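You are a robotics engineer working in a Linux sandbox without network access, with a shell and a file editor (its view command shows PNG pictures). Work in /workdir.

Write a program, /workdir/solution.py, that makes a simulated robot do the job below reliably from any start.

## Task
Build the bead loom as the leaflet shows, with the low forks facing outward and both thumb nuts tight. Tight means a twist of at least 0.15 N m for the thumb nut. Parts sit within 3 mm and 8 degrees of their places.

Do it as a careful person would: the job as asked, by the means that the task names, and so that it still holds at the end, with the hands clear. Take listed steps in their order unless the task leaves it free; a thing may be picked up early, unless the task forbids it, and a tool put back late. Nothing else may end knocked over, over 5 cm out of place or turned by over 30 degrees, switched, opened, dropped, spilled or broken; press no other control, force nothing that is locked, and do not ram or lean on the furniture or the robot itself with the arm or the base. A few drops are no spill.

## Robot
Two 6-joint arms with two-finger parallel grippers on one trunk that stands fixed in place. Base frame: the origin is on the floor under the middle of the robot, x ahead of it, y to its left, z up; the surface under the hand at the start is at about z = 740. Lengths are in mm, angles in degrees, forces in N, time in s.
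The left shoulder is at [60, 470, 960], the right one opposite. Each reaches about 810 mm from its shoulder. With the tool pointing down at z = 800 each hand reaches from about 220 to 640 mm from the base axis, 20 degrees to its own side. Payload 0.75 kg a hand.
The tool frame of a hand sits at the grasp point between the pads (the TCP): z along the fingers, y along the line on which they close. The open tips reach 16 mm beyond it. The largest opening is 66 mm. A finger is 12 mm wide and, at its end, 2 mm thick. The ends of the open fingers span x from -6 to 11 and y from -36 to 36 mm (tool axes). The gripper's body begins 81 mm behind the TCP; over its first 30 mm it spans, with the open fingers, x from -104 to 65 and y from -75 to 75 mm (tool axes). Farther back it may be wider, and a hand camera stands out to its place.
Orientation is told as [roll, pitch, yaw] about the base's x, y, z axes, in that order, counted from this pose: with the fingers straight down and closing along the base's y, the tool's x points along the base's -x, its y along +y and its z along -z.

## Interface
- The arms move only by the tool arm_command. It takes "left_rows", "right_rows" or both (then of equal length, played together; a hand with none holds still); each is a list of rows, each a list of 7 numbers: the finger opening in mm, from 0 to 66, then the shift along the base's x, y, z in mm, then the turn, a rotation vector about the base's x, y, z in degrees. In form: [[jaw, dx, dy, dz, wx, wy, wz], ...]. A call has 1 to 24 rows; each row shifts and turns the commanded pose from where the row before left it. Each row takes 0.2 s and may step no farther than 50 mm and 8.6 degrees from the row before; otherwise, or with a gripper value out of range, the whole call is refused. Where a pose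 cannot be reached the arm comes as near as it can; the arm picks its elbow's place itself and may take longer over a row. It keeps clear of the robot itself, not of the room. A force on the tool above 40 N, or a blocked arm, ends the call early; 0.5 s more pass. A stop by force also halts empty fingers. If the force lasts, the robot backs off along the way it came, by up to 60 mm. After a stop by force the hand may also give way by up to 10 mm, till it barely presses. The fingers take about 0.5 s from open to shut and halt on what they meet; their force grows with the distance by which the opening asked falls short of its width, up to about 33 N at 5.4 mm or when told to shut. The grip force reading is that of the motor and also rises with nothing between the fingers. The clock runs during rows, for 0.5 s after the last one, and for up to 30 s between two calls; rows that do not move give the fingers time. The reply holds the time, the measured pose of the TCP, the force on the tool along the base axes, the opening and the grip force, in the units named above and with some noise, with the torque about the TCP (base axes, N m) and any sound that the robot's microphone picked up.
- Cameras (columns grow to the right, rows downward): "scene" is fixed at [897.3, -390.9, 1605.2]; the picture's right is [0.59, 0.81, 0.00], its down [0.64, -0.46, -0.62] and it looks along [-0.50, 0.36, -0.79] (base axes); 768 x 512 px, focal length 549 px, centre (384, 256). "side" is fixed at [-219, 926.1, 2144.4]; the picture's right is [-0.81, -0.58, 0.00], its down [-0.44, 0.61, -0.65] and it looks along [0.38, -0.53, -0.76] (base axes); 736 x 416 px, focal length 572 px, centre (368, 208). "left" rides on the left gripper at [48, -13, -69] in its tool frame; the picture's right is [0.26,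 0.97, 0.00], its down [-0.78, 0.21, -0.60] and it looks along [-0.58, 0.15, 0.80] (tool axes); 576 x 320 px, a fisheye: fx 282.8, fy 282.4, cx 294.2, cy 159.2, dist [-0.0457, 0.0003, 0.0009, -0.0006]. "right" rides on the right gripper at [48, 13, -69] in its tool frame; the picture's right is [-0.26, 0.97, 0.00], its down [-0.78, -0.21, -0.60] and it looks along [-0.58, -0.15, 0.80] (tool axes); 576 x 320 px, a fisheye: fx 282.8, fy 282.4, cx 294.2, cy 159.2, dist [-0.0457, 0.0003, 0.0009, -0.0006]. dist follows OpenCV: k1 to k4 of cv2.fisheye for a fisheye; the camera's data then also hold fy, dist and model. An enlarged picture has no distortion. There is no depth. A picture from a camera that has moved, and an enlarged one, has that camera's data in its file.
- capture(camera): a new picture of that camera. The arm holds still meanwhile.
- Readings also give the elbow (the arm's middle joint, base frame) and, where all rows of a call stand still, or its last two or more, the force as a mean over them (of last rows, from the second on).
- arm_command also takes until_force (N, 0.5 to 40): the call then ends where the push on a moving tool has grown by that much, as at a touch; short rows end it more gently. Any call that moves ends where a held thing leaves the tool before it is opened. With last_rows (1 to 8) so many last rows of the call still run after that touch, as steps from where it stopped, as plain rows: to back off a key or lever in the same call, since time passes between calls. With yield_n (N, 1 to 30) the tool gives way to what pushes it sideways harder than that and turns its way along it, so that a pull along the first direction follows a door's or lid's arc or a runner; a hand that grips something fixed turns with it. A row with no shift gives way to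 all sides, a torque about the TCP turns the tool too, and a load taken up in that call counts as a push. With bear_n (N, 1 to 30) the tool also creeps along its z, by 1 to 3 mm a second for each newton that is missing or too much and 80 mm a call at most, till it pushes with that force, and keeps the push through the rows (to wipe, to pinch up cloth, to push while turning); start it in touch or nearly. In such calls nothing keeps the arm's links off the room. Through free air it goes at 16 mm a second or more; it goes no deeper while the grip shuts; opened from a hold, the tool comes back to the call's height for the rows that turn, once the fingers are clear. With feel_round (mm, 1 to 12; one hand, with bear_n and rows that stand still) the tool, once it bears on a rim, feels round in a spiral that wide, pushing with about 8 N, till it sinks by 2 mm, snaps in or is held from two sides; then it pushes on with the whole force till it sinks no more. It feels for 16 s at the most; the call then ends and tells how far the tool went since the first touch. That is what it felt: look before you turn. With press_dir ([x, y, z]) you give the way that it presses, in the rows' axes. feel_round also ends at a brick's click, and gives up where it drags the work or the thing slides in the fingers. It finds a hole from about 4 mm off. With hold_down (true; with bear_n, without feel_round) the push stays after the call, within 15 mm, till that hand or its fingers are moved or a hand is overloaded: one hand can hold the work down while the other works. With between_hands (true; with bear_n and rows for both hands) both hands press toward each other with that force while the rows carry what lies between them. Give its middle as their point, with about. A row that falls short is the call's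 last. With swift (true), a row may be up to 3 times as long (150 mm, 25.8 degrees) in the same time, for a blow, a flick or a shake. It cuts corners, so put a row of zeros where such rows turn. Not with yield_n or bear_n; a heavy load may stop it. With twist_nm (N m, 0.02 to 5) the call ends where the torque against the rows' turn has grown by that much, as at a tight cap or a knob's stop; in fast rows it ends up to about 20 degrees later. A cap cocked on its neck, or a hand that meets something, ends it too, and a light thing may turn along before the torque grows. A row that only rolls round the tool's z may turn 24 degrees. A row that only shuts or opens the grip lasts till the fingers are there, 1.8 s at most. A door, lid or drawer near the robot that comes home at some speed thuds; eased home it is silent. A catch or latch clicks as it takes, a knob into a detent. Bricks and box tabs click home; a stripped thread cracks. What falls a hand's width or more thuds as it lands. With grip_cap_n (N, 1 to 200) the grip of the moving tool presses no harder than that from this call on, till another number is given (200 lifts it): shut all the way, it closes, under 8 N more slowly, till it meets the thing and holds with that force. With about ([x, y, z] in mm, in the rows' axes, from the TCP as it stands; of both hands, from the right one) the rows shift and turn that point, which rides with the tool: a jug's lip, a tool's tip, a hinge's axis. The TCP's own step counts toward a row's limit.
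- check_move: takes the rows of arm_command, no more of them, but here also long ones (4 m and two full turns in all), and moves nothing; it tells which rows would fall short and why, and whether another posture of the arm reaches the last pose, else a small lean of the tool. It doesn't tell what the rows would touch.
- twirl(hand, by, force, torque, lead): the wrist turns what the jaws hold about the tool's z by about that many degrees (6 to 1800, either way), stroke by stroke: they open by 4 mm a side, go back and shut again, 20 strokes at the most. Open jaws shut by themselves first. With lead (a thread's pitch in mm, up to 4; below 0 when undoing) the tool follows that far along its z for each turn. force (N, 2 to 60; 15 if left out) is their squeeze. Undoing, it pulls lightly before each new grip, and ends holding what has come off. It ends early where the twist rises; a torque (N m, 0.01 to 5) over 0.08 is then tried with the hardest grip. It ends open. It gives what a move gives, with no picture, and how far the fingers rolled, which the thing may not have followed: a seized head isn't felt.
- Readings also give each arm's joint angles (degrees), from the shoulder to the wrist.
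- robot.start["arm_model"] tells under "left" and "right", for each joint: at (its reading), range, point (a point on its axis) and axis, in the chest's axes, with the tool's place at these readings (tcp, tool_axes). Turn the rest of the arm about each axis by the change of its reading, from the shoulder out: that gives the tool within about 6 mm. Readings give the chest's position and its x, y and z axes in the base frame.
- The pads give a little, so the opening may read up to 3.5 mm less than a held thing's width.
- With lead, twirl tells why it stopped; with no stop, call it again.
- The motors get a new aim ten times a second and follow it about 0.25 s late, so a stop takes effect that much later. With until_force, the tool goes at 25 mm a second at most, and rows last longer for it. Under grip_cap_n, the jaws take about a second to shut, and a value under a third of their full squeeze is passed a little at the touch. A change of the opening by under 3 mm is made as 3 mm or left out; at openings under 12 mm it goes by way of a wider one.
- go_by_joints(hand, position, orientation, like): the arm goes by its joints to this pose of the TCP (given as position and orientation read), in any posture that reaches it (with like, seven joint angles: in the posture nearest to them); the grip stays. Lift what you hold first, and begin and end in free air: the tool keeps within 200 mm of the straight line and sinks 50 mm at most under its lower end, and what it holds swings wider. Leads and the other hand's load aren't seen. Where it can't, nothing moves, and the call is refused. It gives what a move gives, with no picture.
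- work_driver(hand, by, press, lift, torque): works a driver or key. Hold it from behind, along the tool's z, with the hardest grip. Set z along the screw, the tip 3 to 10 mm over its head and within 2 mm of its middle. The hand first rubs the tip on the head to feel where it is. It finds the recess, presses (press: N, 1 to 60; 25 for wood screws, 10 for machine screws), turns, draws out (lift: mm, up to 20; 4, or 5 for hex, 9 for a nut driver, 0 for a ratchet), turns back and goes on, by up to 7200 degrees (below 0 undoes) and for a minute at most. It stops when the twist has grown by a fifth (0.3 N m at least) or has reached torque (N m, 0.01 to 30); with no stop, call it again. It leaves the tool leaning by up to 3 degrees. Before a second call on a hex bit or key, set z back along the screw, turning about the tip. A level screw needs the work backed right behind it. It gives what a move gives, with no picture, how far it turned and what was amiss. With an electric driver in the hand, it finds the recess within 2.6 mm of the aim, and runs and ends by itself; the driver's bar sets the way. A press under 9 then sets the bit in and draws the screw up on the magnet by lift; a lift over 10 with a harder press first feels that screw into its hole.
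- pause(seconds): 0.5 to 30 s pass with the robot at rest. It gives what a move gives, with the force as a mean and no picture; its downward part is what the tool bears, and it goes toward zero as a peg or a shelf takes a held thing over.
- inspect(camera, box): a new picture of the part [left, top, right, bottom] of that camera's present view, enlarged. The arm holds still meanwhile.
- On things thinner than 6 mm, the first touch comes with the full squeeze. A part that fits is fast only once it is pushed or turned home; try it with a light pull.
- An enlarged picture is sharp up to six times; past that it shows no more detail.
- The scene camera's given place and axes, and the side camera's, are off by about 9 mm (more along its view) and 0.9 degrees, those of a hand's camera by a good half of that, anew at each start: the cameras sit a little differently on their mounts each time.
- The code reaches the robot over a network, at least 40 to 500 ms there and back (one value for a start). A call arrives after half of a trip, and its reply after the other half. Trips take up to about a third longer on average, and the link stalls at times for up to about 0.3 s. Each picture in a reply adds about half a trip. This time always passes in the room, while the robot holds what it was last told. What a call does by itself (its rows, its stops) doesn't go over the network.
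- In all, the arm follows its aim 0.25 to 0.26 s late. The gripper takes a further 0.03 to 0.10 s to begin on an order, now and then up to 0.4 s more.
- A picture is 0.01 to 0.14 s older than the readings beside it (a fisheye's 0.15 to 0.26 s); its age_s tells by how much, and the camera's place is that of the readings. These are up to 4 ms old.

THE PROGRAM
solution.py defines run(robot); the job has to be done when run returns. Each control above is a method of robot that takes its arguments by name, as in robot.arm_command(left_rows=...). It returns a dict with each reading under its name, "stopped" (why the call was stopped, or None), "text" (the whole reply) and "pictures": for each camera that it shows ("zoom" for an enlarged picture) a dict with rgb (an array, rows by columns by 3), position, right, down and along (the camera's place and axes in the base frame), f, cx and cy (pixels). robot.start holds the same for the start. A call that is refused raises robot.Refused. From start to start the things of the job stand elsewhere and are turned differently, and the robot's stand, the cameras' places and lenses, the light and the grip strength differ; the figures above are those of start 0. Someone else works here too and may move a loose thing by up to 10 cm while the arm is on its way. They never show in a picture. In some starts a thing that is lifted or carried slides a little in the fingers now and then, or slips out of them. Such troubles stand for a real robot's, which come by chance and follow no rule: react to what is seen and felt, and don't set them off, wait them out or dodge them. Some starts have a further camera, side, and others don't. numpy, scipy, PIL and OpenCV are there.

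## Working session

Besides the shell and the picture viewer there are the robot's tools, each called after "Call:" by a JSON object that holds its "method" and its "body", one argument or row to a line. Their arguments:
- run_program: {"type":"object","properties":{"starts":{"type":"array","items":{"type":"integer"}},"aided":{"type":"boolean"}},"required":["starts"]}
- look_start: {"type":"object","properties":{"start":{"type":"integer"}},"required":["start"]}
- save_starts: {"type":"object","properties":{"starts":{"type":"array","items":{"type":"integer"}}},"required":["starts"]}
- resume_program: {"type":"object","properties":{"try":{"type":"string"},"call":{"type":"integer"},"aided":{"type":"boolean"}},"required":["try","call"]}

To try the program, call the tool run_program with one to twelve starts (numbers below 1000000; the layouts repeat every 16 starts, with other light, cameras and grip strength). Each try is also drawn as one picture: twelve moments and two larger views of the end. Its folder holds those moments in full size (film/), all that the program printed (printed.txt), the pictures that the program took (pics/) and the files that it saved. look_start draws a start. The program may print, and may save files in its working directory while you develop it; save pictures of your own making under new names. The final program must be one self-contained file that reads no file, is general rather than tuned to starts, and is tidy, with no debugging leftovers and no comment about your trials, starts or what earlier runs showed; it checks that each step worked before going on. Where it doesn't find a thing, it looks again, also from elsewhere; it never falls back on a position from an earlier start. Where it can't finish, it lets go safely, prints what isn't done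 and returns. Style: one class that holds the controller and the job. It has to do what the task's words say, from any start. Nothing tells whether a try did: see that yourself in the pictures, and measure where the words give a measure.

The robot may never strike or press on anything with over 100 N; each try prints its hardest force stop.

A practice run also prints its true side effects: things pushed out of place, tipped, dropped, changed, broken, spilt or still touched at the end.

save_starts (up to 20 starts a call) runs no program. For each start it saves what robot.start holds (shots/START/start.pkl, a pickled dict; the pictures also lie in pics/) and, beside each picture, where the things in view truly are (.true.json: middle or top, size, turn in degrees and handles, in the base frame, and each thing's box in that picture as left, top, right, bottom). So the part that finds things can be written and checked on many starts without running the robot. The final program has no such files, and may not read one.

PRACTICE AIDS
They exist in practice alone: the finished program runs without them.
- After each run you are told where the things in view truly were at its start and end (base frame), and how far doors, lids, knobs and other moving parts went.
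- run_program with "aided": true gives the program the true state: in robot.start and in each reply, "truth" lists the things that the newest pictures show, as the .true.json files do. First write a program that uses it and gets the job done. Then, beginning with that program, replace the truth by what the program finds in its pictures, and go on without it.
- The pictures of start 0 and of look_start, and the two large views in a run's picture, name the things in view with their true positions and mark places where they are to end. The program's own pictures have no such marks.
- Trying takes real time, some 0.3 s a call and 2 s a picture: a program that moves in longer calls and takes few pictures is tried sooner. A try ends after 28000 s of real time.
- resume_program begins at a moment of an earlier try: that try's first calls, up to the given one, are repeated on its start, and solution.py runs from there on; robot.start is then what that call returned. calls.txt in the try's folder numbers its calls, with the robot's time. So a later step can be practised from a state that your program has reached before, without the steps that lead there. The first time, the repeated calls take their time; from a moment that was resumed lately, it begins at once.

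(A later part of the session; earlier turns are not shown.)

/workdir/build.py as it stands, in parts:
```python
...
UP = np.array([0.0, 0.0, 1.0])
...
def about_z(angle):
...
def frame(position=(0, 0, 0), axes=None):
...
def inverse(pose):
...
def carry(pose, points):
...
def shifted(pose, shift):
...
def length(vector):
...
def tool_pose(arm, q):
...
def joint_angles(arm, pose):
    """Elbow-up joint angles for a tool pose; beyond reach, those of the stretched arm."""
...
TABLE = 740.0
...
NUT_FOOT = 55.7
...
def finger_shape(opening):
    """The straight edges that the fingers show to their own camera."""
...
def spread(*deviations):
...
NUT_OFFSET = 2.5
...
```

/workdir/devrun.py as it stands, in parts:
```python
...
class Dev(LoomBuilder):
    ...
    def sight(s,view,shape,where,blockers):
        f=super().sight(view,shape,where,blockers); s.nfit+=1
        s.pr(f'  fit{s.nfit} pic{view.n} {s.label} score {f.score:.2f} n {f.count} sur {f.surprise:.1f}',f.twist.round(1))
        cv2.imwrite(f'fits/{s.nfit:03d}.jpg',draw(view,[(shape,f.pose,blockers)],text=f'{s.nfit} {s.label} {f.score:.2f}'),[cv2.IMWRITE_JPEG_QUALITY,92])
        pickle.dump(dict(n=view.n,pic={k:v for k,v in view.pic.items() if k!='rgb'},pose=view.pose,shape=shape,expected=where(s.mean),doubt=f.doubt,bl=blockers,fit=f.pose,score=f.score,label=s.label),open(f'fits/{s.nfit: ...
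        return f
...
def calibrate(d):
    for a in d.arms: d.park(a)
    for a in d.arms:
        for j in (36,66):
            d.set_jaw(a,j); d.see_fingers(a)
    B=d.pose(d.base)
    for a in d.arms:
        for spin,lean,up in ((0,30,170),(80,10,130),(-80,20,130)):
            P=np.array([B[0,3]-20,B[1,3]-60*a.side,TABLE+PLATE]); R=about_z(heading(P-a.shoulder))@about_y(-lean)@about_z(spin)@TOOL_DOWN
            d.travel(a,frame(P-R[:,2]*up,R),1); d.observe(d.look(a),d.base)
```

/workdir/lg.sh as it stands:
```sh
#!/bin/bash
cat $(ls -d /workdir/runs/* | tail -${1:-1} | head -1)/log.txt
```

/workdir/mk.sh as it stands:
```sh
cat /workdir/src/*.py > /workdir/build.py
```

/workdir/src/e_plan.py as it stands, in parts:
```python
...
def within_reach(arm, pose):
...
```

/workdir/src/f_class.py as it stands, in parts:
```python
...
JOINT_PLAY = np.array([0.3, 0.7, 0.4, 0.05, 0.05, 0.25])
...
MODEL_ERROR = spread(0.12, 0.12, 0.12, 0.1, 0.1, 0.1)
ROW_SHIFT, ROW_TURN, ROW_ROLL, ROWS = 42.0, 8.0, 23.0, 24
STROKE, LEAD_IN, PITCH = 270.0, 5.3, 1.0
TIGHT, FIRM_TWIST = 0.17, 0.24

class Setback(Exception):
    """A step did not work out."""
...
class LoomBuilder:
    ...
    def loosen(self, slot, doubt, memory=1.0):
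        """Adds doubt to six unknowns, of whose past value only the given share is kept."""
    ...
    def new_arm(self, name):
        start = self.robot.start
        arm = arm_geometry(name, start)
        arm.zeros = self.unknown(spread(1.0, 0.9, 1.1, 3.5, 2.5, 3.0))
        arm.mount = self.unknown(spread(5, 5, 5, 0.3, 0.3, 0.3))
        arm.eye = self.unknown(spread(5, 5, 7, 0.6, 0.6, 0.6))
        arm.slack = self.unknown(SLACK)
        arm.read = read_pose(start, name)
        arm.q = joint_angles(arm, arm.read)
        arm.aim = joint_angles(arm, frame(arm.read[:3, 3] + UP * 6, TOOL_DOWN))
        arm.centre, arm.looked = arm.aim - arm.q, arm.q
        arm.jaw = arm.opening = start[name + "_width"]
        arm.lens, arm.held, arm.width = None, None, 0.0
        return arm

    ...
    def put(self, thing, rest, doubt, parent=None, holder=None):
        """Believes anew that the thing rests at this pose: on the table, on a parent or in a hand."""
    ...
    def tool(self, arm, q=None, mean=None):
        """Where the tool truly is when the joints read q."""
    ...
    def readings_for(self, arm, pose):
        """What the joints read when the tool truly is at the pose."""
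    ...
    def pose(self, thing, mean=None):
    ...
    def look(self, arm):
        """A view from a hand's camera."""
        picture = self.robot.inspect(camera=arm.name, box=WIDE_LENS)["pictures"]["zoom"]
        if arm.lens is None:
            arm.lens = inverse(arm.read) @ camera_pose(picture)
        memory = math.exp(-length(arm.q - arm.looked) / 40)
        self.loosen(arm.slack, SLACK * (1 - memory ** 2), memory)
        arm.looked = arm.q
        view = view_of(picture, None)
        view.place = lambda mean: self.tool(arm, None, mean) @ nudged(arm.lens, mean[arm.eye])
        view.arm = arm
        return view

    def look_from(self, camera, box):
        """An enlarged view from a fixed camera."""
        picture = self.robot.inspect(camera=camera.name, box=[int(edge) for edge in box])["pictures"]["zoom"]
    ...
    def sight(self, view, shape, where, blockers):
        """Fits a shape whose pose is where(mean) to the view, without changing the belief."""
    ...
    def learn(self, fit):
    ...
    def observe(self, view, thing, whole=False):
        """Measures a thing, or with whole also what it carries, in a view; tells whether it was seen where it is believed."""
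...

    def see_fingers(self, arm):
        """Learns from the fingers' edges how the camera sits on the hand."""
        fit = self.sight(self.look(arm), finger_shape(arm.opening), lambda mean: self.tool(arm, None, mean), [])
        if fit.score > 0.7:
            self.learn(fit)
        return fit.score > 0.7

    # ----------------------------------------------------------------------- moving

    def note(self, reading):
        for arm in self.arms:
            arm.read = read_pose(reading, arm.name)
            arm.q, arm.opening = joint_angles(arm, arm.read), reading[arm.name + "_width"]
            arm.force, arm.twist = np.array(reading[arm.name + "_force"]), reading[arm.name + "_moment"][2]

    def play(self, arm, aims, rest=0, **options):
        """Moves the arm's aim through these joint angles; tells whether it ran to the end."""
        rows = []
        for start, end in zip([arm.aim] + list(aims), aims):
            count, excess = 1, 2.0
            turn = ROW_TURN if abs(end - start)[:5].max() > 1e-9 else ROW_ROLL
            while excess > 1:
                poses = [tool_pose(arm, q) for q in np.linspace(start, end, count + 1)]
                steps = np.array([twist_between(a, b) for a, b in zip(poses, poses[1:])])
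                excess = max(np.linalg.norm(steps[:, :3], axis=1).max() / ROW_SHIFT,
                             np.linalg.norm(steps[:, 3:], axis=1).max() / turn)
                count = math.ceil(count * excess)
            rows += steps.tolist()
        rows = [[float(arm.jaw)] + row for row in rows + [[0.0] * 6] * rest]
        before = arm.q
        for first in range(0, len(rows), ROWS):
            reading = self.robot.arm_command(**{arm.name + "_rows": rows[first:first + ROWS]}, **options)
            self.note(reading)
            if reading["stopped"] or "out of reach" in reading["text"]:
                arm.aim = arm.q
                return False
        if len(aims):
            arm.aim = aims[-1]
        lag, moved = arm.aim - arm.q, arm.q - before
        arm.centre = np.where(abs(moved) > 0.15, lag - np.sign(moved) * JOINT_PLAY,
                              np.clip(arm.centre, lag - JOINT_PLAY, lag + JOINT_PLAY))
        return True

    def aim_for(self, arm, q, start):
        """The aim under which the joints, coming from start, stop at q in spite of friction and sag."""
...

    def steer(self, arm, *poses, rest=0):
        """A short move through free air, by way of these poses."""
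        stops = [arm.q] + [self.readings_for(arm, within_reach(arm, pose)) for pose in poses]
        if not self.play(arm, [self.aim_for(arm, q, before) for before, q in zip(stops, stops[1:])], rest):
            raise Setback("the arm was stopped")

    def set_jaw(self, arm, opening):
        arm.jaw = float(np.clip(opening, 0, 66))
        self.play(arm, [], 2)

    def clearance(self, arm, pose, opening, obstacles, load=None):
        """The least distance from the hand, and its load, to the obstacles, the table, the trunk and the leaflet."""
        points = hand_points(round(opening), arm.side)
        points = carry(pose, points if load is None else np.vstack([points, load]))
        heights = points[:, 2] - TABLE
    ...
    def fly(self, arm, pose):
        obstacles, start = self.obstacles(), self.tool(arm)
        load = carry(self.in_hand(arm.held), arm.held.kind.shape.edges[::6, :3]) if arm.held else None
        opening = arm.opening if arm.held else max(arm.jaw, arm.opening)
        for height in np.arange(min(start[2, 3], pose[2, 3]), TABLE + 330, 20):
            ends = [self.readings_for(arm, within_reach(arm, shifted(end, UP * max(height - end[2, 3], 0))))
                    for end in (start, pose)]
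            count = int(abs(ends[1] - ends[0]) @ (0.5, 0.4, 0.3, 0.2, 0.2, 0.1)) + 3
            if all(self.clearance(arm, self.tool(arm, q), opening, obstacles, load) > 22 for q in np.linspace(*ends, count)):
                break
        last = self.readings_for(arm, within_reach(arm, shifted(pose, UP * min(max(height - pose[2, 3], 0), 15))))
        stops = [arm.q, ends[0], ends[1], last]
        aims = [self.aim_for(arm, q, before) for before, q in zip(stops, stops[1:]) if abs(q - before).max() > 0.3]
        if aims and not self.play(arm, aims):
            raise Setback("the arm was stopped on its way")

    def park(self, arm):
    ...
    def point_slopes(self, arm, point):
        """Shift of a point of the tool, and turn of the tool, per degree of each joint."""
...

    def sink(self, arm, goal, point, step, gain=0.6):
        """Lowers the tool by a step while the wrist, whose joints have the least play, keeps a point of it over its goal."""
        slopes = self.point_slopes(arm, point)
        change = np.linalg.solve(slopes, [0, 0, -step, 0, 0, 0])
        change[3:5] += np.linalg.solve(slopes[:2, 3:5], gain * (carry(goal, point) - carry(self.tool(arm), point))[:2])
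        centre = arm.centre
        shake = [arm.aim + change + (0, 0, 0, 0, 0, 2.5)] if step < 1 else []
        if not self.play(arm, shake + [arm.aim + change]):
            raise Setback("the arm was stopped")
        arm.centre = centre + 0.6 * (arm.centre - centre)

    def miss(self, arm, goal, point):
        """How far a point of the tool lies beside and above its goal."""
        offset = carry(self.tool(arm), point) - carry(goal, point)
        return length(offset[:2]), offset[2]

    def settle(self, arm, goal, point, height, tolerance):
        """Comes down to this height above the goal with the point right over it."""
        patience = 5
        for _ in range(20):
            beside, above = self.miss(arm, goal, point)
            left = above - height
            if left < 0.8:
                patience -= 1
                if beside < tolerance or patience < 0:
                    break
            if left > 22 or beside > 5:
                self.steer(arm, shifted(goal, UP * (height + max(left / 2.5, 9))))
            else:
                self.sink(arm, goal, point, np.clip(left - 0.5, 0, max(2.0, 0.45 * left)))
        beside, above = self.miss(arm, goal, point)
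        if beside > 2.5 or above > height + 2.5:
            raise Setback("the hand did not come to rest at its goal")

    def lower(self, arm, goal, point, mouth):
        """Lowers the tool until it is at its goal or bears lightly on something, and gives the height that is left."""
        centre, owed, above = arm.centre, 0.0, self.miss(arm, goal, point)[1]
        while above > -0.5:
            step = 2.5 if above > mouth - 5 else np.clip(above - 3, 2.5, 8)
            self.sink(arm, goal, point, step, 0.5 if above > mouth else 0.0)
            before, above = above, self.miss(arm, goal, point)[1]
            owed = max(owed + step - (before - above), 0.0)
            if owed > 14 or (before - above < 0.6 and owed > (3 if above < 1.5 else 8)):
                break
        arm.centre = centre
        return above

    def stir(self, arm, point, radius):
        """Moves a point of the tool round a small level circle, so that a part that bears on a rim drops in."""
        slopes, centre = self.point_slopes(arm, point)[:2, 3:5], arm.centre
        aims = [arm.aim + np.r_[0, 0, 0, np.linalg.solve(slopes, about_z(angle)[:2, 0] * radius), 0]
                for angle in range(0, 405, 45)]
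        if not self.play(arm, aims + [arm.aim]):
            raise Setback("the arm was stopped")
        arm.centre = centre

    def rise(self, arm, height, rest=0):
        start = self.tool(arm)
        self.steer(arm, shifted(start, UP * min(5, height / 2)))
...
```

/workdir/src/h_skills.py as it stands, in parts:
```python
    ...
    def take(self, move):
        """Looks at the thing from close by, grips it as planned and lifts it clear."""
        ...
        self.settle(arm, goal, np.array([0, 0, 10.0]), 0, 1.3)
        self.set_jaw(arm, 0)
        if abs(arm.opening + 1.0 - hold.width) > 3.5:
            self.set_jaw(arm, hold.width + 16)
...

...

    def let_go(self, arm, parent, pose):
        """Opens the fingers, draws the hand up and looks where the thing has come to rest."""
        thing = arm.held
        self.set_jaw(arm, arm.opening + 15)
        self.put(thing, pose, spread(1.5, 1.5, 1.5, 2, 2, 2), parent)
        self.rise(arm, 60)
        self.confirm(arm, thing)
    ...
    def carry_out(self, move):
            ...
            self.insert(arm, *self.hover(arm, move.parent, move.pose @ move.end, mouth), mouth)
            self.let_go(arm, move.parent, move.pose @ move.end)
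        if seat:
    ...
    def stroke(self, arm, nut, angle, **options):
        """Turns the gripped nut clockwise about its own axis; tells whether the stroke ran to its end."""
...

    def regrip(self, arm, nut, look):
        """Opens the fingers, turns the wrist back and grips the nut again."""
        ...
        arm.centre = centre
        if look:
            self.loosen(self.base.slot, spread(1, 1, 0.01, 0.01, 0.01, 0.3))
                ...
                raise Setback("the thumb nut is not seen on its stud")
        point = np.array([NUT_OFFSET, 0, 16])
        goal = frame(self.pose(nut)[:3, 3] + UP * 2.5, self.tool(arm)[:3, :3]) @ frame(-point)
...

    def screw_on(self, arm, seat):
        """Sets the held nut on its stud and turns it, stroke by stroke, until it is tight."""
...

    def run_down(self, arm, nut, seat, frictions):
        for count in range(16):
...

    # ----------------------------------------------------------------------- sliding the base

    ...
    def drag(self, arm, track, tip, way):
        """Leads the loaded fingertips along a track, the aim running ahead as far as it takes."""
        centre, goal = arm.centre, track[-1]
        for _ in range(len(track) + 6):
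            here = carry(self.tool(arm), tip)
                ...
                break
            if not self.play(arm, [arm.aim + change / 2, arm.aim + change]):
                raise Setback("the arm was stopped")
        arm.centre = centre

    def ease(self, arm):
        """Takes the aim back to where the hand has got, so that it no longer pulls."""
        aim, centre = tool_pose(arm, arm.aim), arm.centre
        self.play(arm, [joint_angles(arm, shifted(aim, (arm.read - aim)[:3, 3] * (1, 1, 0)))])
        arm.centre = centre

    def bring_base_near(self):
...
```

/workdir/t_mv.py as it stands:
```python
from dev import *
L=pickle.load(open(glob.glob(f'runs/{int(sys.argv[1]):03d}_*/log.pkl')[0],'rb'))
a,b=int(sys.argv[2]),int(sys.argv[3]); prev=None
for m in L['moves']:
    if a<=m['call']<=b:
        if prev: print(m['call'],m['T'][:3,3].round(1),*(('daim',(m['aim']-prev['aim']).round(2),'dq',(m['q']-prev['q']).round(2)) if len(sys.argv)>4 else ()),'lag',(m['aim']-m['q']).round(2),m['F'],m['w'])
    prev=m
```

```bash
cd /workdir && python3 - <<'EOF'
s=open('src/f_class.py').read()
old=s[s.index('    def see_fingers'):s.index('    # ----------------------------------------------------------------------- moving')]
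new='''    def see_fingers(self, view):
        """Learns from the open fingers' edges how the camera sits on the hand, once three views agree on it."""
        arm = view.arm
        fit = self.sight(view, finger_shape(arm.opening), lambda mean: self.tool(arm, None, mean), [])
        if fit.score > 0.8:
            arm.tips.append(carry(inverse(view.pose) @ fit.pose, (3, 0, 16)))
            if sum(length(tip - arm.tips[-1]) < 0.6 for tip in arm.tips) >= 3:
                self.learn(fit)
                arm.gauged = True

'''
s=s.replace(old,new)
s=s.replace('''        view.arm = arm
        return view
''','''        view.arm = arm
        if not arm.gauged and arm.opening > 64:
            self.see_fingers(view)
        return view
''')
s=s.replace('''        arm.lens, arm.held, arm.width = None, None, 0.0
''','''        arm.lens, arm.tips, arm.gauged = None, [], False
        arm.held, arm.width = None, 0.0
''')
old=s[s.index('    def sink(self'):s.index('    def miss(self')]
new='''    def sink(self, arm, goal, point, step, gain=0.6):
        """Lowers the tool by a step while the wrist, whose joints have the least play, keeps a point of it over its goal.

        Tells whether the tool has come to bear on something."""
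        slopes, height = self.point_slopes(arm, point), self.miss(arm, goal, point)[1]
        change = np.linalg.solve(slopes, [0, 0, -step, 0, 0, 0])
        change[3:5] += np.linalg.solve(slopes[:2, 3:5], gain * (carry(goal, point) - carry(self.tool(arm), point))[:2])
        if step >= 1:
            change[1] += max((arm.centre + JOINT_PLAY - arm.aim + arm.q)[1] - 0.3, 0)
        centre = arm.centre
        shake = [arm.aim + change + (0, 0, 0, 0, 0, 2.5)] if step < 1 else []
        self.nudge(arm, shake + [arm.aim + change], keep=0.4)
        sunk = height - self.miss(arm, goal, point)[1]
        if sunk > 0.6 * step + 0.3 or not arm.free:
            arm.free = Record(force=min(arm.force[2], arm.free.force + 2 if arm.free else 8), lag=arm.aim - arm.q, owed=0.0)
        elif step:
            arm.centre = centre
            arm.free.owed += step - sunk
        return arm.force[2] > arm.free.force + 8 or (sunk < 0.6 and arm.free.owed > 8)

'''
s=s.replace(old,new)
old=s[s.index('    def settle(self'):s.index('    def rise(self')]
new='''    def settle(self, arm, goal, point, height, tolerance):
        """Comes down to this height above the goal with the point right over it, or until the hand touches."""
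        patience = 5
        for _ in range(20):
            beside, above = self.miss(arm, goal, point)
            left = above - height
            if left < 0.8:
                patience -= 1
                if beside < tolerance or patience < 0:
                    break
            if left > 22 or beside > 5:
                self.steer(arm, shifted(goal, UP * (height + max(left / 2.5, 9))))
            elif self.sink(arm, goal, point, np.clip(left - 0.5, 0, max(2.0, 0.45 * left))):
                self.unload(arm)
                break
        beside, above = self.miss(arm, goal, point)
        if beside > 2.5 or above > height + 3.5:
            raise Setback("the hand did not come to rest at its goal")

    def lower(self, arm, goal, point, mouth):
        """Lowers the tool until it is at its goal or bears lightly on something, and gives the height that is left."""
        above = self.miss(arm, goal, point)[1]
        for _ in range(30):
            step = 2.5 if above > mouth - 5 else np.clip(above - 3, 2.5, 8)
            bearing = self.sink(arm, goal, point, step, 0.5 if above > mouth else 0.0)
            above = self.miss(arm, goal, point)[1]
            if bearing or above < -0.5 or (above < 1.5 and arm.free.owed > 3):
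                break
        return above

    def unload(self, arm):
        """Takes back what the aim has gone on since the hand last sank freely."""
        self.nudge(arm, [arm.q + arm.free.lag])
        arm.free.owed = 0.0

    def stir(self, arm, point, radius):
        """Moves a point of the tool round a small level circle, so that a part that bears on a rim drops in."""
        slopes = self.point_slopes(arm, point)[:2, 3:5]
        self.nudge(arm, [arm.aim + np.r_[0, 0, 0, np.linalg.solve(slopes, about_z(angle)[:2, 0] * radius), 0]
                         for angle in range(0, 405, 45)] + [arm.aim])

'''
s=s.replace(old,new)
old=s[s.index('    def steer(self'):s.index('    def set_jaw')]
new='''    def steer(self, arm, *poses, rest=0):
        """A short move through free air, by way of these poses."""
        stops = [arm.q] + [self.readings_for(arm, within_reach(arm, pose)) for pose in poses]
        self.nudge(arm, [self.aim_for(arm, q, before) for before, q in zip(stops, stops[1:])], rest, keep=0.0)
        arm.free = None

    def nudge(self, arm, aims, rest=0, keep=1.0):
        """Plays aims that may meet a load; of the known sag, which a load would falsify, this share is kept."""
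        centre = arm.centre
        if not self.play(arm, aims, rest):
            raise Setback("the arm was stopped")
        arm.centre = arm.centre + keep * (centre - arm.centre)

'''
s=s.replace(old,new)
s=s.replace('''        if aims and not self.play(arm, aims):
            raise Setback("the arm was stopped on its way")
''','''        if aims:
            self.nudge(arm, aims, keep=0.0)
''')
s=s.replace('''        arm.held, arm.width = None, 0.0
''','''        arm.held, arm.width, arm.free = None, 0.0, None
''')
s=s.replace('''        arm.jaw = float(np.clip(opening, 0, 66))
        self.play(arm, [], 2)
''','''        arm.jaw = float(np.clip(opening, 0, 66))
        self.nudge(arm, [], 2)
''')
open('src/f_class.py','w').write(s)

s=open('src/h_skills.py').read()
old=s[s.index('        centre = arm.centre\n        if not self.play(arm, [back, centred], 1):'):s.index('        if look:')]
s=s.replace(old,'        self.nudge(arm, [back, centred], 1)\n')
old=s[s.index('        point = np.array([NUT_OFFSET, 0, 16])'):s.index('        self.set_jaw(arm, 0)\n        if abs(arm.opening - 23)')]
new='''        point, foot = np.array([NUT_OFFSET, 0, 16]), self.pose(nut)[:3, 3]
        goal = frame(foot, self.tool(arm)[:3, :3]) @ frame(-point)
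        lowest = max(TABLE + NUT_FOOT + 0.7 - foot[2], -3)
        arm.free = None
        for _ in range(10):
            beside, above = self.miss(arm, goal, point)
            if above < lowest:
                self.steer(arm, shifted(goal, UP * 4))
            elif above < 5 and beside < 1.4:
                break
            elif self.sink(arm, goal, point, 2.0 * (above >= 5)):
                self.unload(arm)
                break
'''
s=s.replace(old,new)
old=s[s.index('        centre, goal = arm.centre, track[-1]'):s.index('        for _ in range(len(track) + 6):')]
s=s.replace(old,'        goal = track[-1]\n')
s=s.replace('''            if not self.play(arm, [arm.aim + change / 2, arm.aim + change]):
                raise Setback("the arm was stopped")
        arm.centre = centre
''','''            self.nudge(arm, [arm.aim + change / 2, arm.aim + change])
''')
s=s.replace('''        aim, centre = tool_pose(arm, arm.aim), arm.centre
        self.play(arm, [joint_angles(arm, shifted(aim, (arm.read - aim)[:3, 3] * (1, 1, 0)))])
        arm.centre = centre
''','''        aim = tool_pose(arm, arm.aim)
        self.nudge(arm, [joint_angles(arm, shifted(aim, (arm.read - aim)[:3, 3] * (1, 1, 0)))])
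''')
s=s.replace('''    def let_go(self, arm, parent, pose):
        """Opens the fingers, draws the hand up and looks where the thing has come to rest."""
        thing = arm.held
        self.set_jaw(arm, arm.opening + 15)
        self.put(thing, pose, spread(1.5, 1.5, 1.5, 2, 2, 2), parent)
''','''    def let_go(self, arm, parent, pose, doubt):
        """Opens the fingers, draws the hand up and looks where the thing has come to rest."""
        thing = arm.held
        self.unload(arm)
        self.set_jaw(arm, arm.opening + 15)
        self.put(thing, pose, doubt, parent)
''')
s=s.replace('''            self.let_go(arm, move.parent, move.pose @ move.end)''','''            self.let_go(arm, move.parent, move.pose @ move.end, SEATED if seat else STANDING)''')
open('src/h_skills.py','w').write(s)
s=open('src/f_class.py').read()
s=s.replace('ROW_SHIFT, ROW_TURN','SEATED, STANDING = spread(1.5, 1.5, 1.5, 2, 2, 2), spread(2.5, 2.5, 0.15, 0.2, 0.2, 3)\nROW_SHIFT, ROW_TURN',1)
open('src/f_class.py','w').write(s)
s=open('devrun.py').read()
s=s.replace('''    for a in d.arms:
        for j in (36,66):
            d.set_jaw(a,j); d.see_fingers(a)
''','''    for a in d.arms: d.look(a)
''')
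open('devrun.py','w').write(s)
EOF
sh mk.sh; python3 -c "import solution"
```

```text
(no output)
```

Call:
{"method": "run_program", "body": {
  "starts": [1],
  "aided": true
}}

```text
start 1: the program ran to its end; ended at 6 s after 3 calls; force stops 0; side effects: none; picture: runs/022_start1/film.png
truly, at the start (base frame, mm): loom base middle [465.0, 56.0, 773.0], turned 71.0 degrees; loom upright middle [485.0, 403.0, 790.0], turned -113.0 degrees; loom upright middle [419.0, 431.0, 790.0], turned -113.0 degrees; loom upright middle [448.0, 314.0, 790.0], turned -113.0 degrees; loom upright middle [381.0, 342.0, 790.0], turned -113.0 degrees; warp roller middle [511.0, -214.0, 761.0], turned -86.0 degrees; spring bar middle [514.0, -265.0, 759.0], turned -86.0 degrees; warp roller middle [517.0, -314.0, 761.0], turned -86.0 degrees; spring bar middle [521.0, -364.0, 759.0], turned -86.0 degrees; teal thread spool middle [276.0, 166.0, 758.0], turned -124.0 degrees; red thread spool middle [307.0, -426.0, 758.0], turned -23.0 degrees; bead cup middle [365.0, -366.0, 754.0], turned 90.0 degrees; thumb nut middle [300.0, 396.0, 746.0], turned -93.0 degrees; thumb nut middle [303.0, -209.0, 746.0], turned 19.0 degrees; parts block middle [435.0, 376.0, 749.0], turned -113.0 degrees
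truly, at the end (base frame, mm): loom base middle [465.0, 56.0, 773.0], turned 71.0 degrees; loom upright middle [485.0, 403.0, 790.0], turned -113.0 degrees; loom upright middle [419.0, 431.0, 790.0], turned -113.0 degrees; loom upright middle [448.0, 314.0, 790.0], turned -113.0 degrees; loom upright middle [381.0, 342.0, 790.0], turned -113.0 degrees; warp roller middle [511.0, -214.0, 761.0], turned -86.0 degrees; spring bar middle [514.0, -265.0, 759.0], turned -86.0 degrees; warp roller middle [517.0, -314.0, 761.0], turned -86.0 degrees; spring bar middle [521.0, -364.0, 759.0], turned -86.0 degrees; teal thread spool middle [276.0, 166.0, 758.0], turned -124.0 degrees; red thread spool middle [307.0, -426.0, 758.0], turned -23.0 degrees; bead cup middle [365.0, -366.0, 754.0], turned 90.0 degrees; thumb nut middle [300.0, 396.0, 746.0], turned -93.0 degrees; thumb nut middle [303.0, -209.0, 746.0], turned 19.0 degrees; parts block middle [435.0, 376.0, 749.0], turned -113.0 degrees; white earring box middle [372.0, -768.0, 753.0], turned -94.0 degrees
```

```bash
cd /workdir; ./lg.sh | cut -c1-180 | awk '!/ fit/ || ($0 ~ /sur ([3-9]|[0-9][0-9])/) || /score 0\.[0-5]/' | head -170
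```

```text
[3] Traceback (most recent call last):
  File "/workdir/devrun.py", line 81, in guarded
    try: f()
         ~^^
  File "solution.py", line 6, in job
    d.from_truth(); calibrate(d); d.bring_base_near(); d.assemble()
                    ~~~~~~~~~^^^
  File "/workdir/devrun.py", line 91, in calibrate
    for a in d.arms: d.look(a)
                     ~~~~~~^^^
  File "/workdir/devrun.py", line 26, in look
    v=super().look(arm); v.n=s.spy.npic; v.pic=s.spy.pic; return v
  File "/workdir/build.py", line 859, in look
    self.see_fingers(view)
    ~~~~~~~~~~~~~~~~^^^^^^
  File "/workdir/build.py", line 925, in see_fingers
  File "/workdir/devrun.py", line 31, in sight
                             ^^^^^^
AttributeError: 'types.SimpleNamespace' object has no attribute 'n'

[3] left zeros [0. 0. 0. 0. 0. 0.] mount [0. 0. 0. 0. 0. 0.] eye [0. 0. 0. 0. 0. 0.]
[3] right zeros [0. 0. 0. 0. 0. 0.] mount [0. 0. 0. 0. 0. 0.] eye [0. 0. 0. 0. 0. 0.]
[3] base [465.  56. 740.] [ 0.  0. 71.]
[3] parts block [434.8 376.2 740. ] [   0.    0. -113.]
[3] bar cradle [ 515.8 -289.2  740. ] [  0.   0. -86.]
[3] teal spool [276. 166. 740.] [   0.    0. -124.]
[3] red spool [ 307. -426.  740.] [  0.   0. -23.]
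[3] thumb nut [300. 396. 740.] [  0.   0. -93.]
[3] thumb nut [ 303. -209.  740.] [ 0.  0. 19.]
[3] bead cup [ 365. -366.  740.] [ 0.  0. 90.]
[3] upright [449.2 317.9 758. ] [   0.    0. -113.]
[3] upright [382.9 346.1 758. ] [   0.    0. -113.]
[3] upright [486.7 406.3 758. ] [   0.    0. -113.]
[3] upright [420.4 434.4 758. ] [   0.    0. -113.]
[3] warp roller [ 510.5 -214.4  761. ] [  0.   0. -86.]
[3] warp roller [ 517.5 -314.2  761. ] [  0.   0. -86.]
[3] spring bar [ 514.  -264.3  759. ] [  0.   0. -86.]
[3] spring bar [ 521.  -364.1  759. ] [  0.   0. -86.]
```

```bash
cd /workdir && python3 - <<'EOF'
s=open('devrun.py').read()
s=s.replace("f=super().sight(view,shape,where,blockers); s.nfit+=1","f=super().sight(view,shape,where,blockers); s.nfit+=1\n        if not hasattr(view,'n'): view.n=s.spy.npic; view.pic=s.spy.pic")
open('devrun.py','w').write(s)
EOF
cat > lf.sh <<'EOF'
#!/bin/bash
# filtered log: lf.sh [n-th last run]
/workdir/lg.sh $1 | cut -c1-170 | awk '(!/ fit/ || ($0 ~ /sur ([4-9]|[0-9][0-9])/) || /score 0\.[0-5]/) && !/^ *[~^]+$/ && !/File "(\/workdir\/devrun|solution)/'
EOF
chmod +x lf.sh
```

```text
(no output)
```

Call:
{"method": "run_program", "body": {
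  "starts": [1],
  "aided": true
}}

```text
start 1: the program ran to its end; ended at 408 s after 251 calls; force stops 0; side effects: none; picture: runs/023_start1/film.png
truly, at the start (base frame, mm): loom base middle [465.0, 56.0, 773.0], turned 71.0 degrees; loom upright middle [485.0, 403.0, 790.0], turned -113.0 degrees; loom upright middle [419.0, 431.0, 790.0], turned -113.0 degrees; loom upright middle [448.0, 314.0, 790.0], turned -113.0 degrees; loom upright middle [381.0, 342.0, 790.0], turned -113.0 degrees; warp roller middle [511.0, -214.0, 761.0], turned -86.0 degrees; spring bar middle [514.0, -265.0, 759.0], turned -86.0 degrees; warp roller middle [517.0, -314.0, 761.0], turned -86.0 degrees; spring bar middle [521.0, -364.0, 759.0], turned -86.0 degrees; teal thread spool middle [276.0, 166.0, 758.0], turned -124.0 degrees; red thread spool middle [307.0, -426.0, 758.0], turned -23.0 degrees; bead cup middle [365.0, -366.0, 754.0], turned 90.0 degrees; thumb nut middle [300.0, 396.0, 746.0], turned -93.0 degrees; thumb nut middle [303.0, -209.0, 746.0], turned 19.0 degrees; parts block middle [435.0, 376.0, 749.0], turned -113.0 degrees
truly, at the end (base frame, mm): loom base middle [362.0, -25.0, 773.0], turned 64.0 degrees; loom upright middle [485.0, 403.0, 790.0], turned -113.0 degrees; loom upright middle [419.0, 431.0, 790.0], turned -113.0 degrees; loom upright middle [448.0, 314.0, 790.0], turned -113.0 degrees; loom upright middle [381.0, 342.0, 790.0], turned -113.0 degrees; warp roller middle [511.0, -214.0, 761.0], turned -86.0 degrees; spring bar middle [514.0, -265.0, 759.0], turned -86.0 degrees; warp roller middle [517.0, -314.0, 761.0], turned -86.0 degrees; spring bar middle [521.0, -364.0, 759.0], turned -86.0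 degrees; teal thread spool middle [388.0, -113.0, 778.0], turned 66.0 degrees; red thread spool middle [417.0, -53.0, 778.0], turned -90.0 degrees; bead cup middle [365.0, -366.0, 754.0], turned 90.0 degrees; thumb nut middle [300.0, 396.0, 746.0], turned -93.0 degrees; thumb nut middle [417.0, -54.0, 802.0], turned 137.0 degrees; bar cradle middle [516.0, -290.0, 751.0], turned -86.0 degrees; parts block middle [435.0, 376.0, 749.0], turned -113.0 degrees
```

```bash
cd /workdir; ./lf.sh | head -170
```

```text
[23] PULL right [-122.   80.   18.] [465.1  56.2  71. ] -> [356.7 -14.5  68.2]
[34]   settle 11 [ 0.8  11.76] rot [-0.3  0.4  0. ] 6 calls
[40]   lower [ 0.53 -0.99] F [-3.6 -5.   4.8] 6 calls
[59]   pulled [359.  -11.9  67.8]
[59] MOVE red spool [ 307. -426.  740.] right lean 9 w 33 cost 0.3 to seat [ -2. -62.  20.]
[67]   settle 0 [0.38 0.55] rot [-0.2 -0.3 -0.3] 4 calls
[82]   settle 49.0 [ 0.17 49.22] rot [ 0.5  1.1 -0.6] 6 calls
[95]   lower [1.41 0.7 ] F [-1.6 -0.2  8.7] 13 calls
[101]   misfit red spool [1.3 1.4]
[101] MOVE teal spool [276. 166. 740.] left lean 27 w 33 cost 2.5 to seat [-68. -62.  20.]
[112]   settle 0 [ 0.36 -1.9 ] rot [-0.2  0.1  0.3] 6 calls
[127]   settle 49.0 [ 0.32 46.29] rot [0.2 0.2 0.8] 6 calls
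[138]   lower [ 1.03 -0.03] F [ 0.  -1.4  8.5] 11 calls
[144]   misfit teal spool [1.4 0.4]
[144] MOVE thumb nut [ 303. -209.  740.] right lean 0 w 24 cost 1.0 to seat [ -2. -62.  56.]
[155]   settle 0 [ 0.33 -0.77] rot [ 0.5 -0.1 -0.9] 5 calls
[171]   settle 7.3 [0.39 5.04] rot [-0.3 -0.  -0.8] 7 calls
[175]   lower [0.87 0.16] F [4.4 5.9 6.7] 4 calls
[176]   stroke 90.0 True q6 -42 M 0.14 w 23.0 off [ 2.   0.5 18.6] z 61.5
[177]   stroke 90.0 True q6 48 M 0.07 w 23.0 off [ 2.5 -0.  17.9] z 61.5
[178]   stroke 90.0 True q6 138 M 0.06 w 23.0 off [ 2.1 -0.5 17.2] z 61.5
[185]   stroke 270.0 True q6 134 M 0.09 w 23.0 off [ 3.9 -0.2 18.5] z 60.4
[190]   stroke 270.0 True q6 134 M 0.11 w 23.0 off [ 5.1  0.8 15.8] z 59.7
[196]   stroke 270.0 True q6 134 M 0.12 w 23.0 off [ 1.5  0.  15.2] z 58.9
[205]   stroke 270.0 True q6 133 M 0.13 w 22.7 off [ 1.3 -2.  20.7] z 58.2
[214]   stroke 270.0 True q6 134 M 0.1 w 22.4 off [ 3.2  0.5 19.7] z 57.5
[219]   stroke 270.0 True q6 134 M 0.13 w 22.4 off [ 4.8  2.2 15.6] z 56.8
[226]   stroke 270.0 True q6 134 M 0.14 w 22.4 off [ 2.9 -2.7 21. ] z 56.2
[239]   !! arm_command stopped in row 5 (right hand): the torque grew by the amount asked; the commanded pose is now the measured one ['stopped in row 5 (right hand): the
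[239]   stroke 270.0 False q6 -103 M -0.18 w 22.4 off [ 4.6 -1.  23.8] z 55.7
[240]   stroke 4 True q6 -99 M 0.34 w 22.4 off [ 5.  -1.  23.9] z 55.7
[241]   stroke 4 True q6 -95 M 0.36 w 22.4 off [ 5.4 -1.  23.8] z 55.7
[242]   stroke 4 True q6 -92 M 0.28 w 22.7 off [ 5.9 -1.2 23.6] z 55.7
[243]   stroke 4 True q6 -87 M 0.26 w 22.7 off [ 6.2 -1.9 23.7] z 55.7
[244]   stroke 4 True q6 -83 M 0.04 w 22.4 off [ 6.5 -2.1 23.6] z 55.7
[245]   stroke 4 True q6 -79 M 0.18 w 22.1 off [ 6.7 -2.4 23.4] z 55.7
[246]   stroke 4 True q6 -75 M 0.23 w 21.9 off [ 6.5 -2.7 23.4] z 55.7
[247]   stroke 4 True q6 -71 M 0.24 w 22.1 off [ 6.9 -2.6 23.7] z 55.7
[248]   stroke 4 True q6 -66 M -0.02 w 21.3 off [ 6.2 -2.7 23.5] z 55.7
[249]   stroke 4 True q6 -63 M 0.05 w 20.8 off [ 6.  -3.1 23.5] z 55.7
[250]   stroke 4 True q6 -59 M 0.08 w 20.0 off [ 5.1 -3.5 23.5] z 55.7
[251]   !! arm_command stopped in row 3 (right hand): the held thing left the tool; the commanded pose is now the measured one ['stopped in row 3 (right hand): the held t
[251] Traceback (most recent call last):
    try: f()
    d.from_truth(); calibrate(d); d.bring_base_near(); d.assemble()
  File "/workdir/build.py", line 1585, in assemble
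    self.carry_out(self.next_move(self.candidates(seat), seat))
    checkpoint(s); s.pr('MOVE',m.thing.name,s.pose(m.thing)[:3,3].round(),m.arm.name,'lean',m.grip.lean,'w',m.grip.width,'cost',round(m.cost,1),'to','seat' if m.seat else
                                                                                                                                                                          
  File "/workdir/build.py", line 1385, in carry_out
    self.screw_on(arm, seat)
  File "/workdir/build.py", line 1470, in screw_on
    self.run_down(arm, nut, seat, frictions)
  File "/workdir/build.py", line 1478, in run_down
    elif self.tighten(arm, nut, np.median(frictions)) > TIGHT:
  File "/workdir/build.py", line 1444, in tighten
    if not self.stroke(arm, nut, 4, rest=2):
    r=super().stroke(arm,nut,angle,**k); s.pr('  stroke',angle,r,'q6',round(arm.q[5]),'M',arm.twist,'w',arm.opening,'off',carry(inverse(s.tool(arm)),s.pose(nut)[:3,3]).ro
  File "/workdir/build.py", line 1407, in stroke
    raise Setback("the thumb nut left the fingers")
dev.Setback: the thumb nut left the fingers

[251] left zeros [-0.61 -0.34  0.97  1.75 -1.62  3.  ] mount [-1.9  -0.39 -0.12 -0.   -0.16  0.05] eye [-2.24 -3.44 -1.84 -0.1   0.45 -0.01]
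[251] right zeros [-1.21 -0.42  0.4   4.78 -1.36 -2.95] mount [-2.73 -4.71 -2.15  0.18  0.02 -0.11] eye [ 3.58  3.87 -0.4  -0.48 -0.31  0.46]
[251] base [359.9 -14.8 739.8] [-0.  -0.  67.1]
[251] parts block [434.8 376.2 740. ] [   0.    0. -113.]
[251] bar cradle [ 515.8 -289.2  740. ] [  0.   0. -86.]
[251] teal spool [ 390.7 -102.1  761.1] [  0.4  -0.2 142.1]
[251] red spool [416.4 -40.1 761. ] [ -1.5  -0.3 -67.9]
[251] thumb nut [300. 396. 740.] [  0.   0. -93.]
[251] thumb nut [417.  -40.8 795.7] [  -0.6    0.8 -172.9]
[251] bead cup [ 365. -366.  740.] [ 0.  0. 90.]
[251] upright [449.2 317.9 758. ] [   0.    0. -113.]
[251] upright [382.9 346.1 758. ] [   0.    0. -113.]
[251] upright [486.7 406.3 758. ] [   0.    0. -113.]
[251] upright [420.4 434.4 758. ] [   0.    0. -113.]
[251] warp roller [ 510.5 -214.4  761. ] [  0.   0. -86.]
[251] warp roller [ 517.5 -314.2  761. ] [  0.   0. -86.]
[251] spring bar [ 514.  -264.3  759. ] [  0.   0. -86.]
[251] spring bar [ 521.  -364.1  759. ] [  0.   0. -86.]
```

```bash
cd /workdir && ./lg.sh | awk -F'[][]' '$2>=170 && $2<=240' | grep fit | cut -c1-120; python3 t_mv.py 23 213 251
```

```text
[181]   fit37 pic25 base score 0.89 n 200 sur 0.7 [-0.4  0.2  0.2  0.1 -0.   0. ]
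[181]   fit38 pic25 thumb nut score 0.86 n 82 sur 2.0 [ 0.7 -0.1 -0.4  0.6  0.3  0. ]
[193]   fit39 pic26 base score 0.88 n 203 sur 2.0 [-0.2 -1.1 -0.1 -0.  -0.1 -0.5]
[193]   fit40 pic26 thumb nut score 0.86 n 83 sur 0.7 [ 0.2 -0.1  0.   0.   0.   0. ]
[208]   fit41 pic27 base score 0.90 n 204 sur 2.6 [ 2.3 -0.3 -0.1  0.  -0.   0.4]
[208]   fit42 pic27 thumb nut score 0.89 n 77 sur 0.7 [0.2 0.1 0.  0.  0.1 0. ]
[222]   fit43 pic28 base score 0.89 n 202 sur 2.6 [-1.1 -1.3  0.3  0.  -0.  -0.5]
[222]   fit44 pic28 thumb nut score 0.86 n 83 sur 0.8 [ 0.1 -0.2  0.3 -0.1 -0.  -0. ]
214 [418.7 -41.3 817.3] lag [ 0.17 -1.24  0.74  0.23 -1.37  1.25] [-2.6, -3.7, 1.7] 22.4
215 [419.  -40.3 816. ] lag [ 0.18 -1.16  0.35  0.07 -0.64  1.15] [5.3, 6.1, 1.3] 40.5
216 [415.2 -39.4 813.2] lag [ 0.19 -1.22 -0.04  0.04 -0.52  0.58] [3.8, 4.3, 0.1] 40.5
217 [415.2 -39.  813.1] lag [ 0.19 -1.24 -0.02 -0.02 -0.44  0.69] [3.5, 4.2, 1.7] 22.4
219 [417.4 -43.2 812.7] lag [ 0.18 -1.41  0.15  0.27 -1.15  1.4 ] [7.5, 8.9, 4.0] 22.4
220 [418.1 -41.8 812.7] lag [ 0.14 -1.43  0.21  0.28 -0.75  0.76] [4.0, 4.3, -0.1] 40.5
221 [413.6 -40.2 811.9] lag [ 0.15 -1.35 -0.06 -0.04 -0.88  0.39] [-5.0, -7.5, -1.5] 40.5
223 [415.2 -40.9 815.8] lag [-0.19 -2.36 -0.41 -0.18 -0.55  0.59] [-1.4, -0.6, -4.1] 40.5
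224 [415.3 -40.7 816.2] lag [-0.17 -2.32 -0.4  -0.25 -0.53  0.63] [4.6, 6.6, -0.5] 22.4
226 [420.7 -42.3 817.2] lag [-0.11 -2.37 -0.13  0.09 -0.25  1.24] [6.4, 7.3, -6.3] 22.4
227 [420.5 -43.  818.4] lag [-0.1  -2.18 -0.28  0.14 -0.4   0.95] [5.9, 7.5, -3.6] 40.5
228 [420.5 -42.2 820.7] lag [ 0.28 -2.01 -0.1  -0.08 -0.53  0.38] [2.7, 3.5, -1.6] 40.5
229 [418.  -40.8 821.1] lag [ 0.22 -1.93  0.19  0.14 -0.8   0.5 ] [4.5, 5.4, -2.6] 40.5
230 [416.5 -39.1 821.1] lag [ 0.21 -1.67  0.07 -0.12 -0.49  0.72] [2.4, 3.2, -1.6] 40.5
231 [416.4 -38.9 820.5] lag [ 0.21 -1.52  0.06 -0.2  -0.23  0.83] [7.9, 9.3, -1.0] 40.5
232 [415.  -41.2 817.1] lag [ 0.22 -1.34 -0.58 -0.17  0.08  0.84] [4.4, 4.3, -1.6] 40.5
233 [414.4 -42.4 817.4] lag [ 0.23 -1.16 -0.49 -0.1  -0.64  0.77] [-3.7, -5.6, -0.7] 40.5
234 [415.6 -40.4 818.5] lag [ 0.17 -1.12  0.05  0.01 -1.06  0.81] [-4.7, -5.6, 0.6] 40.5
235 [417.2 -38.5 818.1] lag [ 0.2  -0.92 -0.01 -0.05 -0.35  0.8 ] [5.0, 4.8, 0.9] 40.5
236 [416.1 -39.4 818.2] lag [ 0.19 -0.89  0.33 -0.1  -0.73  0.77] [-1.2, -2.1, 1.0] 40.5
237 [415.3 -41.  819.4] lag [ 0.24 -1.26 -0.5  -0.09 -0.57  0.89] [-6.5, -8.8, -1.1] 40.5
238 [415.5 -41.5 819.6] lag [ 0.26 -1.25 -0.5  -0.02 -0.65  0.9 ] [-2.3, -3.0, 0.2] 22.4
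239 [413.7 -39.1 819.6] lag [0. 0. 0. 0. 0. 0.] [5.2, 7.1, 2.5] 22.4
240 [413.3 -38.6 819.7] lag [-0.1  -0.01  0.04  0.12 -0.06  0.86] [-5.6, -8.1, 0.3] 22.4
241 [413.1 -38.1 819.6] lag [-0.16 -0.06  0.11  0.16 -0.1   0.89] [-8.5, -10.8, 0.3] 22.4
242 [412.7 -37.6 819.5] lag [-0.25  0.02 -0.05  0.22  0.05  0.98] [-3.8, -3.2, 0.2] 22.7
243 [412.1 -37.5 819.5] lag [-0.38  0.05 -0.1   0.47 -0.03  0.68] [-0.5, 0.9, -0.1] 22.7
244 [411.9 -37.  819.4] lag [-0.42 -0.04  0.04  0.43 -0.13  0.36] [1.5, 1.9, 0.5] 22.4
245 [411.8 -36.6 819.2] lag [-0.46 -0.11  0.15  0.44 -0.2   0.43] [-10.8, -12.3, 0.3] 22.1
246 [411.9 -36.4 819.2] lag [-0.57 -0.38  0.67  0.73 -0.69  0.49] [-1.2, -2.6, 0.1] 21.9
247 [412.  -35.6 819.4] lag [-0.62 -0.3   0.56  0.74 -0.46  0.45] [-0.4, 1.9, -0.5] 22.1
248 [412.5 -35.8 819.2] lag [-0.65 -0.28  0.47  0.94 -0.34 -0.2 ] [-5.9, -4.9, -0.3] 21.3
249 [412.5 -35.8 819.2] lag [-0.66 -0.31  0.54  0.95 -0.47  0.32] [-10.8, -13.0, -0.2] 20.8
250 [412.9 -36.2 819.2] lag [-0.63 -0.67  1.22  1.02 -1.17  0.17] [-7.2, -8.5, 0.1] 20.0
251 [410.1 -33.1 820.1] lag [0. 0. 0. 0. 0. 0.] [-0.2, 1.4, -0.2] 0.0
```

```bash
cd /workdir && python3 - <<'EOF'
s=open('src/f_class.py').read()
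s=s.replace('''            change[1] += max((arm.centre + JOINT_PLAY - arm.aim + arm.q)[1] - 0.3, 0)
''','''            change[1] += max(arm.sag - (arm.aim - arm.q)[1] - 0.25, 0)
''')
s=s.replace('''        lag, moved = arm.aim - arm.q, arm.q - before
''','''        lag, moved = arm.aim - arm.q, arm.q - before
        if moved[1] > 0.35 and arm.force[2] < 8:
            arm.sag = lag[1]
''')
s=s.replace("arm.centre, arm.looked = arm.aim - arm.q, arm.q","arm.centre, arm.sag, arm.looked = arm.aim - arm.q, 0.0, arm.q")
s=s.replace("TIGHT, FIRM_TWIST = 0.17, 0.24","TIGHT, FIRM_TWIST = 0.18, 0.22")
open('src/f_class.py','w').write(s)
s=open('src/h_skills.py').read()
old=s[s.index('    def regrip(self'):s.index('    def screw_on')]
new='''    def see_nut(self, arm, nut):
        """Looks at the nut on its stud, with which the base may have been drawn along."""
        self.loosen(self.base.slot, spread(3, 3, 0.01, 0.01, 0.01, 1))
        self.loosen(nut.slot, spread(0.1, 0.1, 1, 0.3, 0.3, 0.1))
        view = self.look(arm)
        if not (self.observe(view, self.base) and self.observe(view, nut)):
            raise Setback("the thumb nut is not seen on its stud")

    def regrip(self, arm, nut):
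        """Opens the fingers, turns the wrist back and grips the nut again, the tips just clear of the spool."""
        self.set_jaw(arm, 42)
        back = np.r_[arm.aim[:5], -STROKE / 2 * arm.side]
        turn = tool_pose(arm, back)[:3, :3] - tool_pose(arm, arm.aim)[:3, :3]
        self.nudge(arm, [back, joint_angles(arm, shifted(tool_pose(arm, back), -turn[:, 0] * NUT_OFFSET))], 1)
        self.see_nut(arm, nut)
        point, foot = np.array([NUT_OFFSET, 0, 16]), self.pose(nut)[:3, 3]
        goal = frame(foot, self.tool(arm)[:3, :3]) @ frame(-point)
        arm.free = None
        for _ in range(10):
            beside, above = self.miss(arm, goal, point)
            if above < max(TABLE + NUT_FOOT + 0.5 - foot[2], -3):
                self.steer(arm, shifted(goal, UP * 3))
                self.nudge(arm, [arm.aim + np.eye(6)[1] * (arm.sag - (arm.aim - arm.q)[1]) / 2])
            elif above < 4.5 and beside < 1.4:
                break
            elif self.sink(arm, goal, point, 2.0 * (above >= 4.5)):
                self.unload(arm)
                break
        self.set_jaw(arm, 0)
        if abs(arm.opening - 23) > 2.5:
            raise Setback("the grip on the thumb nut missed")
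        arm.width = arm.opening

    def tighten(self, arm, nut, friction):
        """Turns on in small steps while the twist rises; gives the twist that the nut has borne twice."""
        twists = [0.0, 0.0]
        while len(twists) < 14 and arm.q[5] * arm.side < 162 and sorted(twists)[-2] < FIRM_TWIST:
            if not self.stroke(arm, nut, 4, rest=2):
                break
            twists.append(arm.twist - friction)
            if twists[-1] < max(twists) - 0.05 or (len(twists) > 6 and max(twists) < 0.08):
                break
        return sorted(twists)[-2]

'''
s=s.replace(old,new)
old=s[s.index('    def run_down(self'):s.index('    # ----------------------------------------------------------------------- sliding the base')]
new='''    def run_down(self, arm, nut, frictions):
        """Turns the nut stroke by stroke until the twist rises, then tightens it; the wrist's own friction is not counted."""
        borne = []
        for _ in range(16):
            self.regrip(arm, nut)
            if (max(borne, default=0) < 0.1 and self.stroke(arm, nut, STROKE, twist_nm=0.1)
                    and arm.twist < np.median(frictions) + 0.12):
                frictions.append(arm.twist)
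                nut.rest = shifted(nut.rest, -UP * np.clip(self.pose(nut)[2, 3] - TABLE - NUT_FOOT, 0, PITCH * STROKE / 360))
                continue
            borne.append(self.tighten(arm, nut, np.median(frictions)))
            if max(borne) > (FIRM_TWIST if len(borne) < 3 else TIGHT):
                self.set_jaw(arm, 42)
                self.rise(arm, 50)
                self.set_jaw(arm, 66)
                return self.see_nut(arm, nut)
        raise Setback("the thumb nut does not get tight")

'''
s=s.replace(old,new)
s=s.replace("self.run_down(arm, nut, seat, frictions)","self.run_down(arm, nut, frictions)")
open('src/h_skills.py','w').write(s)
EOF
sh mk.sh; python3 -c "import solution"
```

```text
(no output)
```

Call:
{"method": "run_program", "body": {
  "starts": [1],
  "aided": true
}}

```text
start 1: the program ran to its end; ended at 695 s after 416 calls; force stops 0; side effects: none; picture: runs/024_start1/film.png
truly, at the start (base frame, mm): loom base middle [465.0, 56.0, 773.0], turned 71.0 degrees; loom upright middle [485.0, 403.0, 790.0], turned -113.0 degrees; loom upright middle [419.0, 431.0, 790.0], turned -113.0 degrees; loom upright middle [448.0, 314.0, 790.0], turned -113.0 degrees; loom upright middle [381.0, 342.0, 790.0], turned -113.0 degrees; warp roller middle [511.0, -214.0, 761.0], turned -86.0 degrees; spring bar middle [514.0, -265.0, 759.0], turned -86.0 degrees; warp roller middle [517.0, -314.0, 761.0], turned -86.0 degrees; spring bar middle [521.0, -364.0, 759.0], turned -86.0 degrees; teal thread spool middle [276.0, 166.0, 758.0], turned -124.0 degrees; red thread spool middle [307.0, -426.0, 758.0], turned -23.0 degrees; bead cup middle [365.0, -366.0, 754.0], turned 90.0 degrees; thumb nut middle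 [300.0, 396.0, 746.0], turned -93.0 degrees; thumb nut middle [303.0, -209.0, 746.0], turned 19.0 degrees; parts block middle [435.0, 376.0, 749.0], turned -113.0 degrees
truly, at the end (base frame, mm): loom base middle [367.0, -35.0, 773.0], turned 69.0 degrees; loom upright middle [485.0, 403.0, 790.0], turned -113.0 degrees; loom upright middle [419.0, 431.0, 790.0], turned -113.0 degrees; loom upright middle [448.0, 314.0, 790.0], turned -113.0 degrees; loom upright middle [381.0, 342.0, 790.0], turned -113.0 degrees; warp roller middle [511.0, -214.0, 761.0], turned -86.0 degrees; spring bar middle [514.0, -265.0, 759.0], turned -86.0 degrees; warp roller middle [517.0, -314.0, 761.0], turned -86.0 degrees; spring bar middle [521.0, -364.0, 759.0], turned -86.0 degrees; teal thread spool middle [401.0, -121.0, 778.0], turned -12.0 degrees; red thread spool middle [425.0, -59.0, 778.0], turned -106.0 degrees; bead cup middle [365.0, -366.0, 754.0], turned 90.0 degrees; thumb nut middle [401.0, -121.0, 803.0], turned 62.0 degrees; thumb nut middle [424.0, -59.0, 802.0], turned 133.0 degrees; bar cradle middle [516.0, -290.0, 751.0], turned -86.0 degrees; parts block middle [435.0, 376.0, 749.0], turned -113.0 degrees
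```

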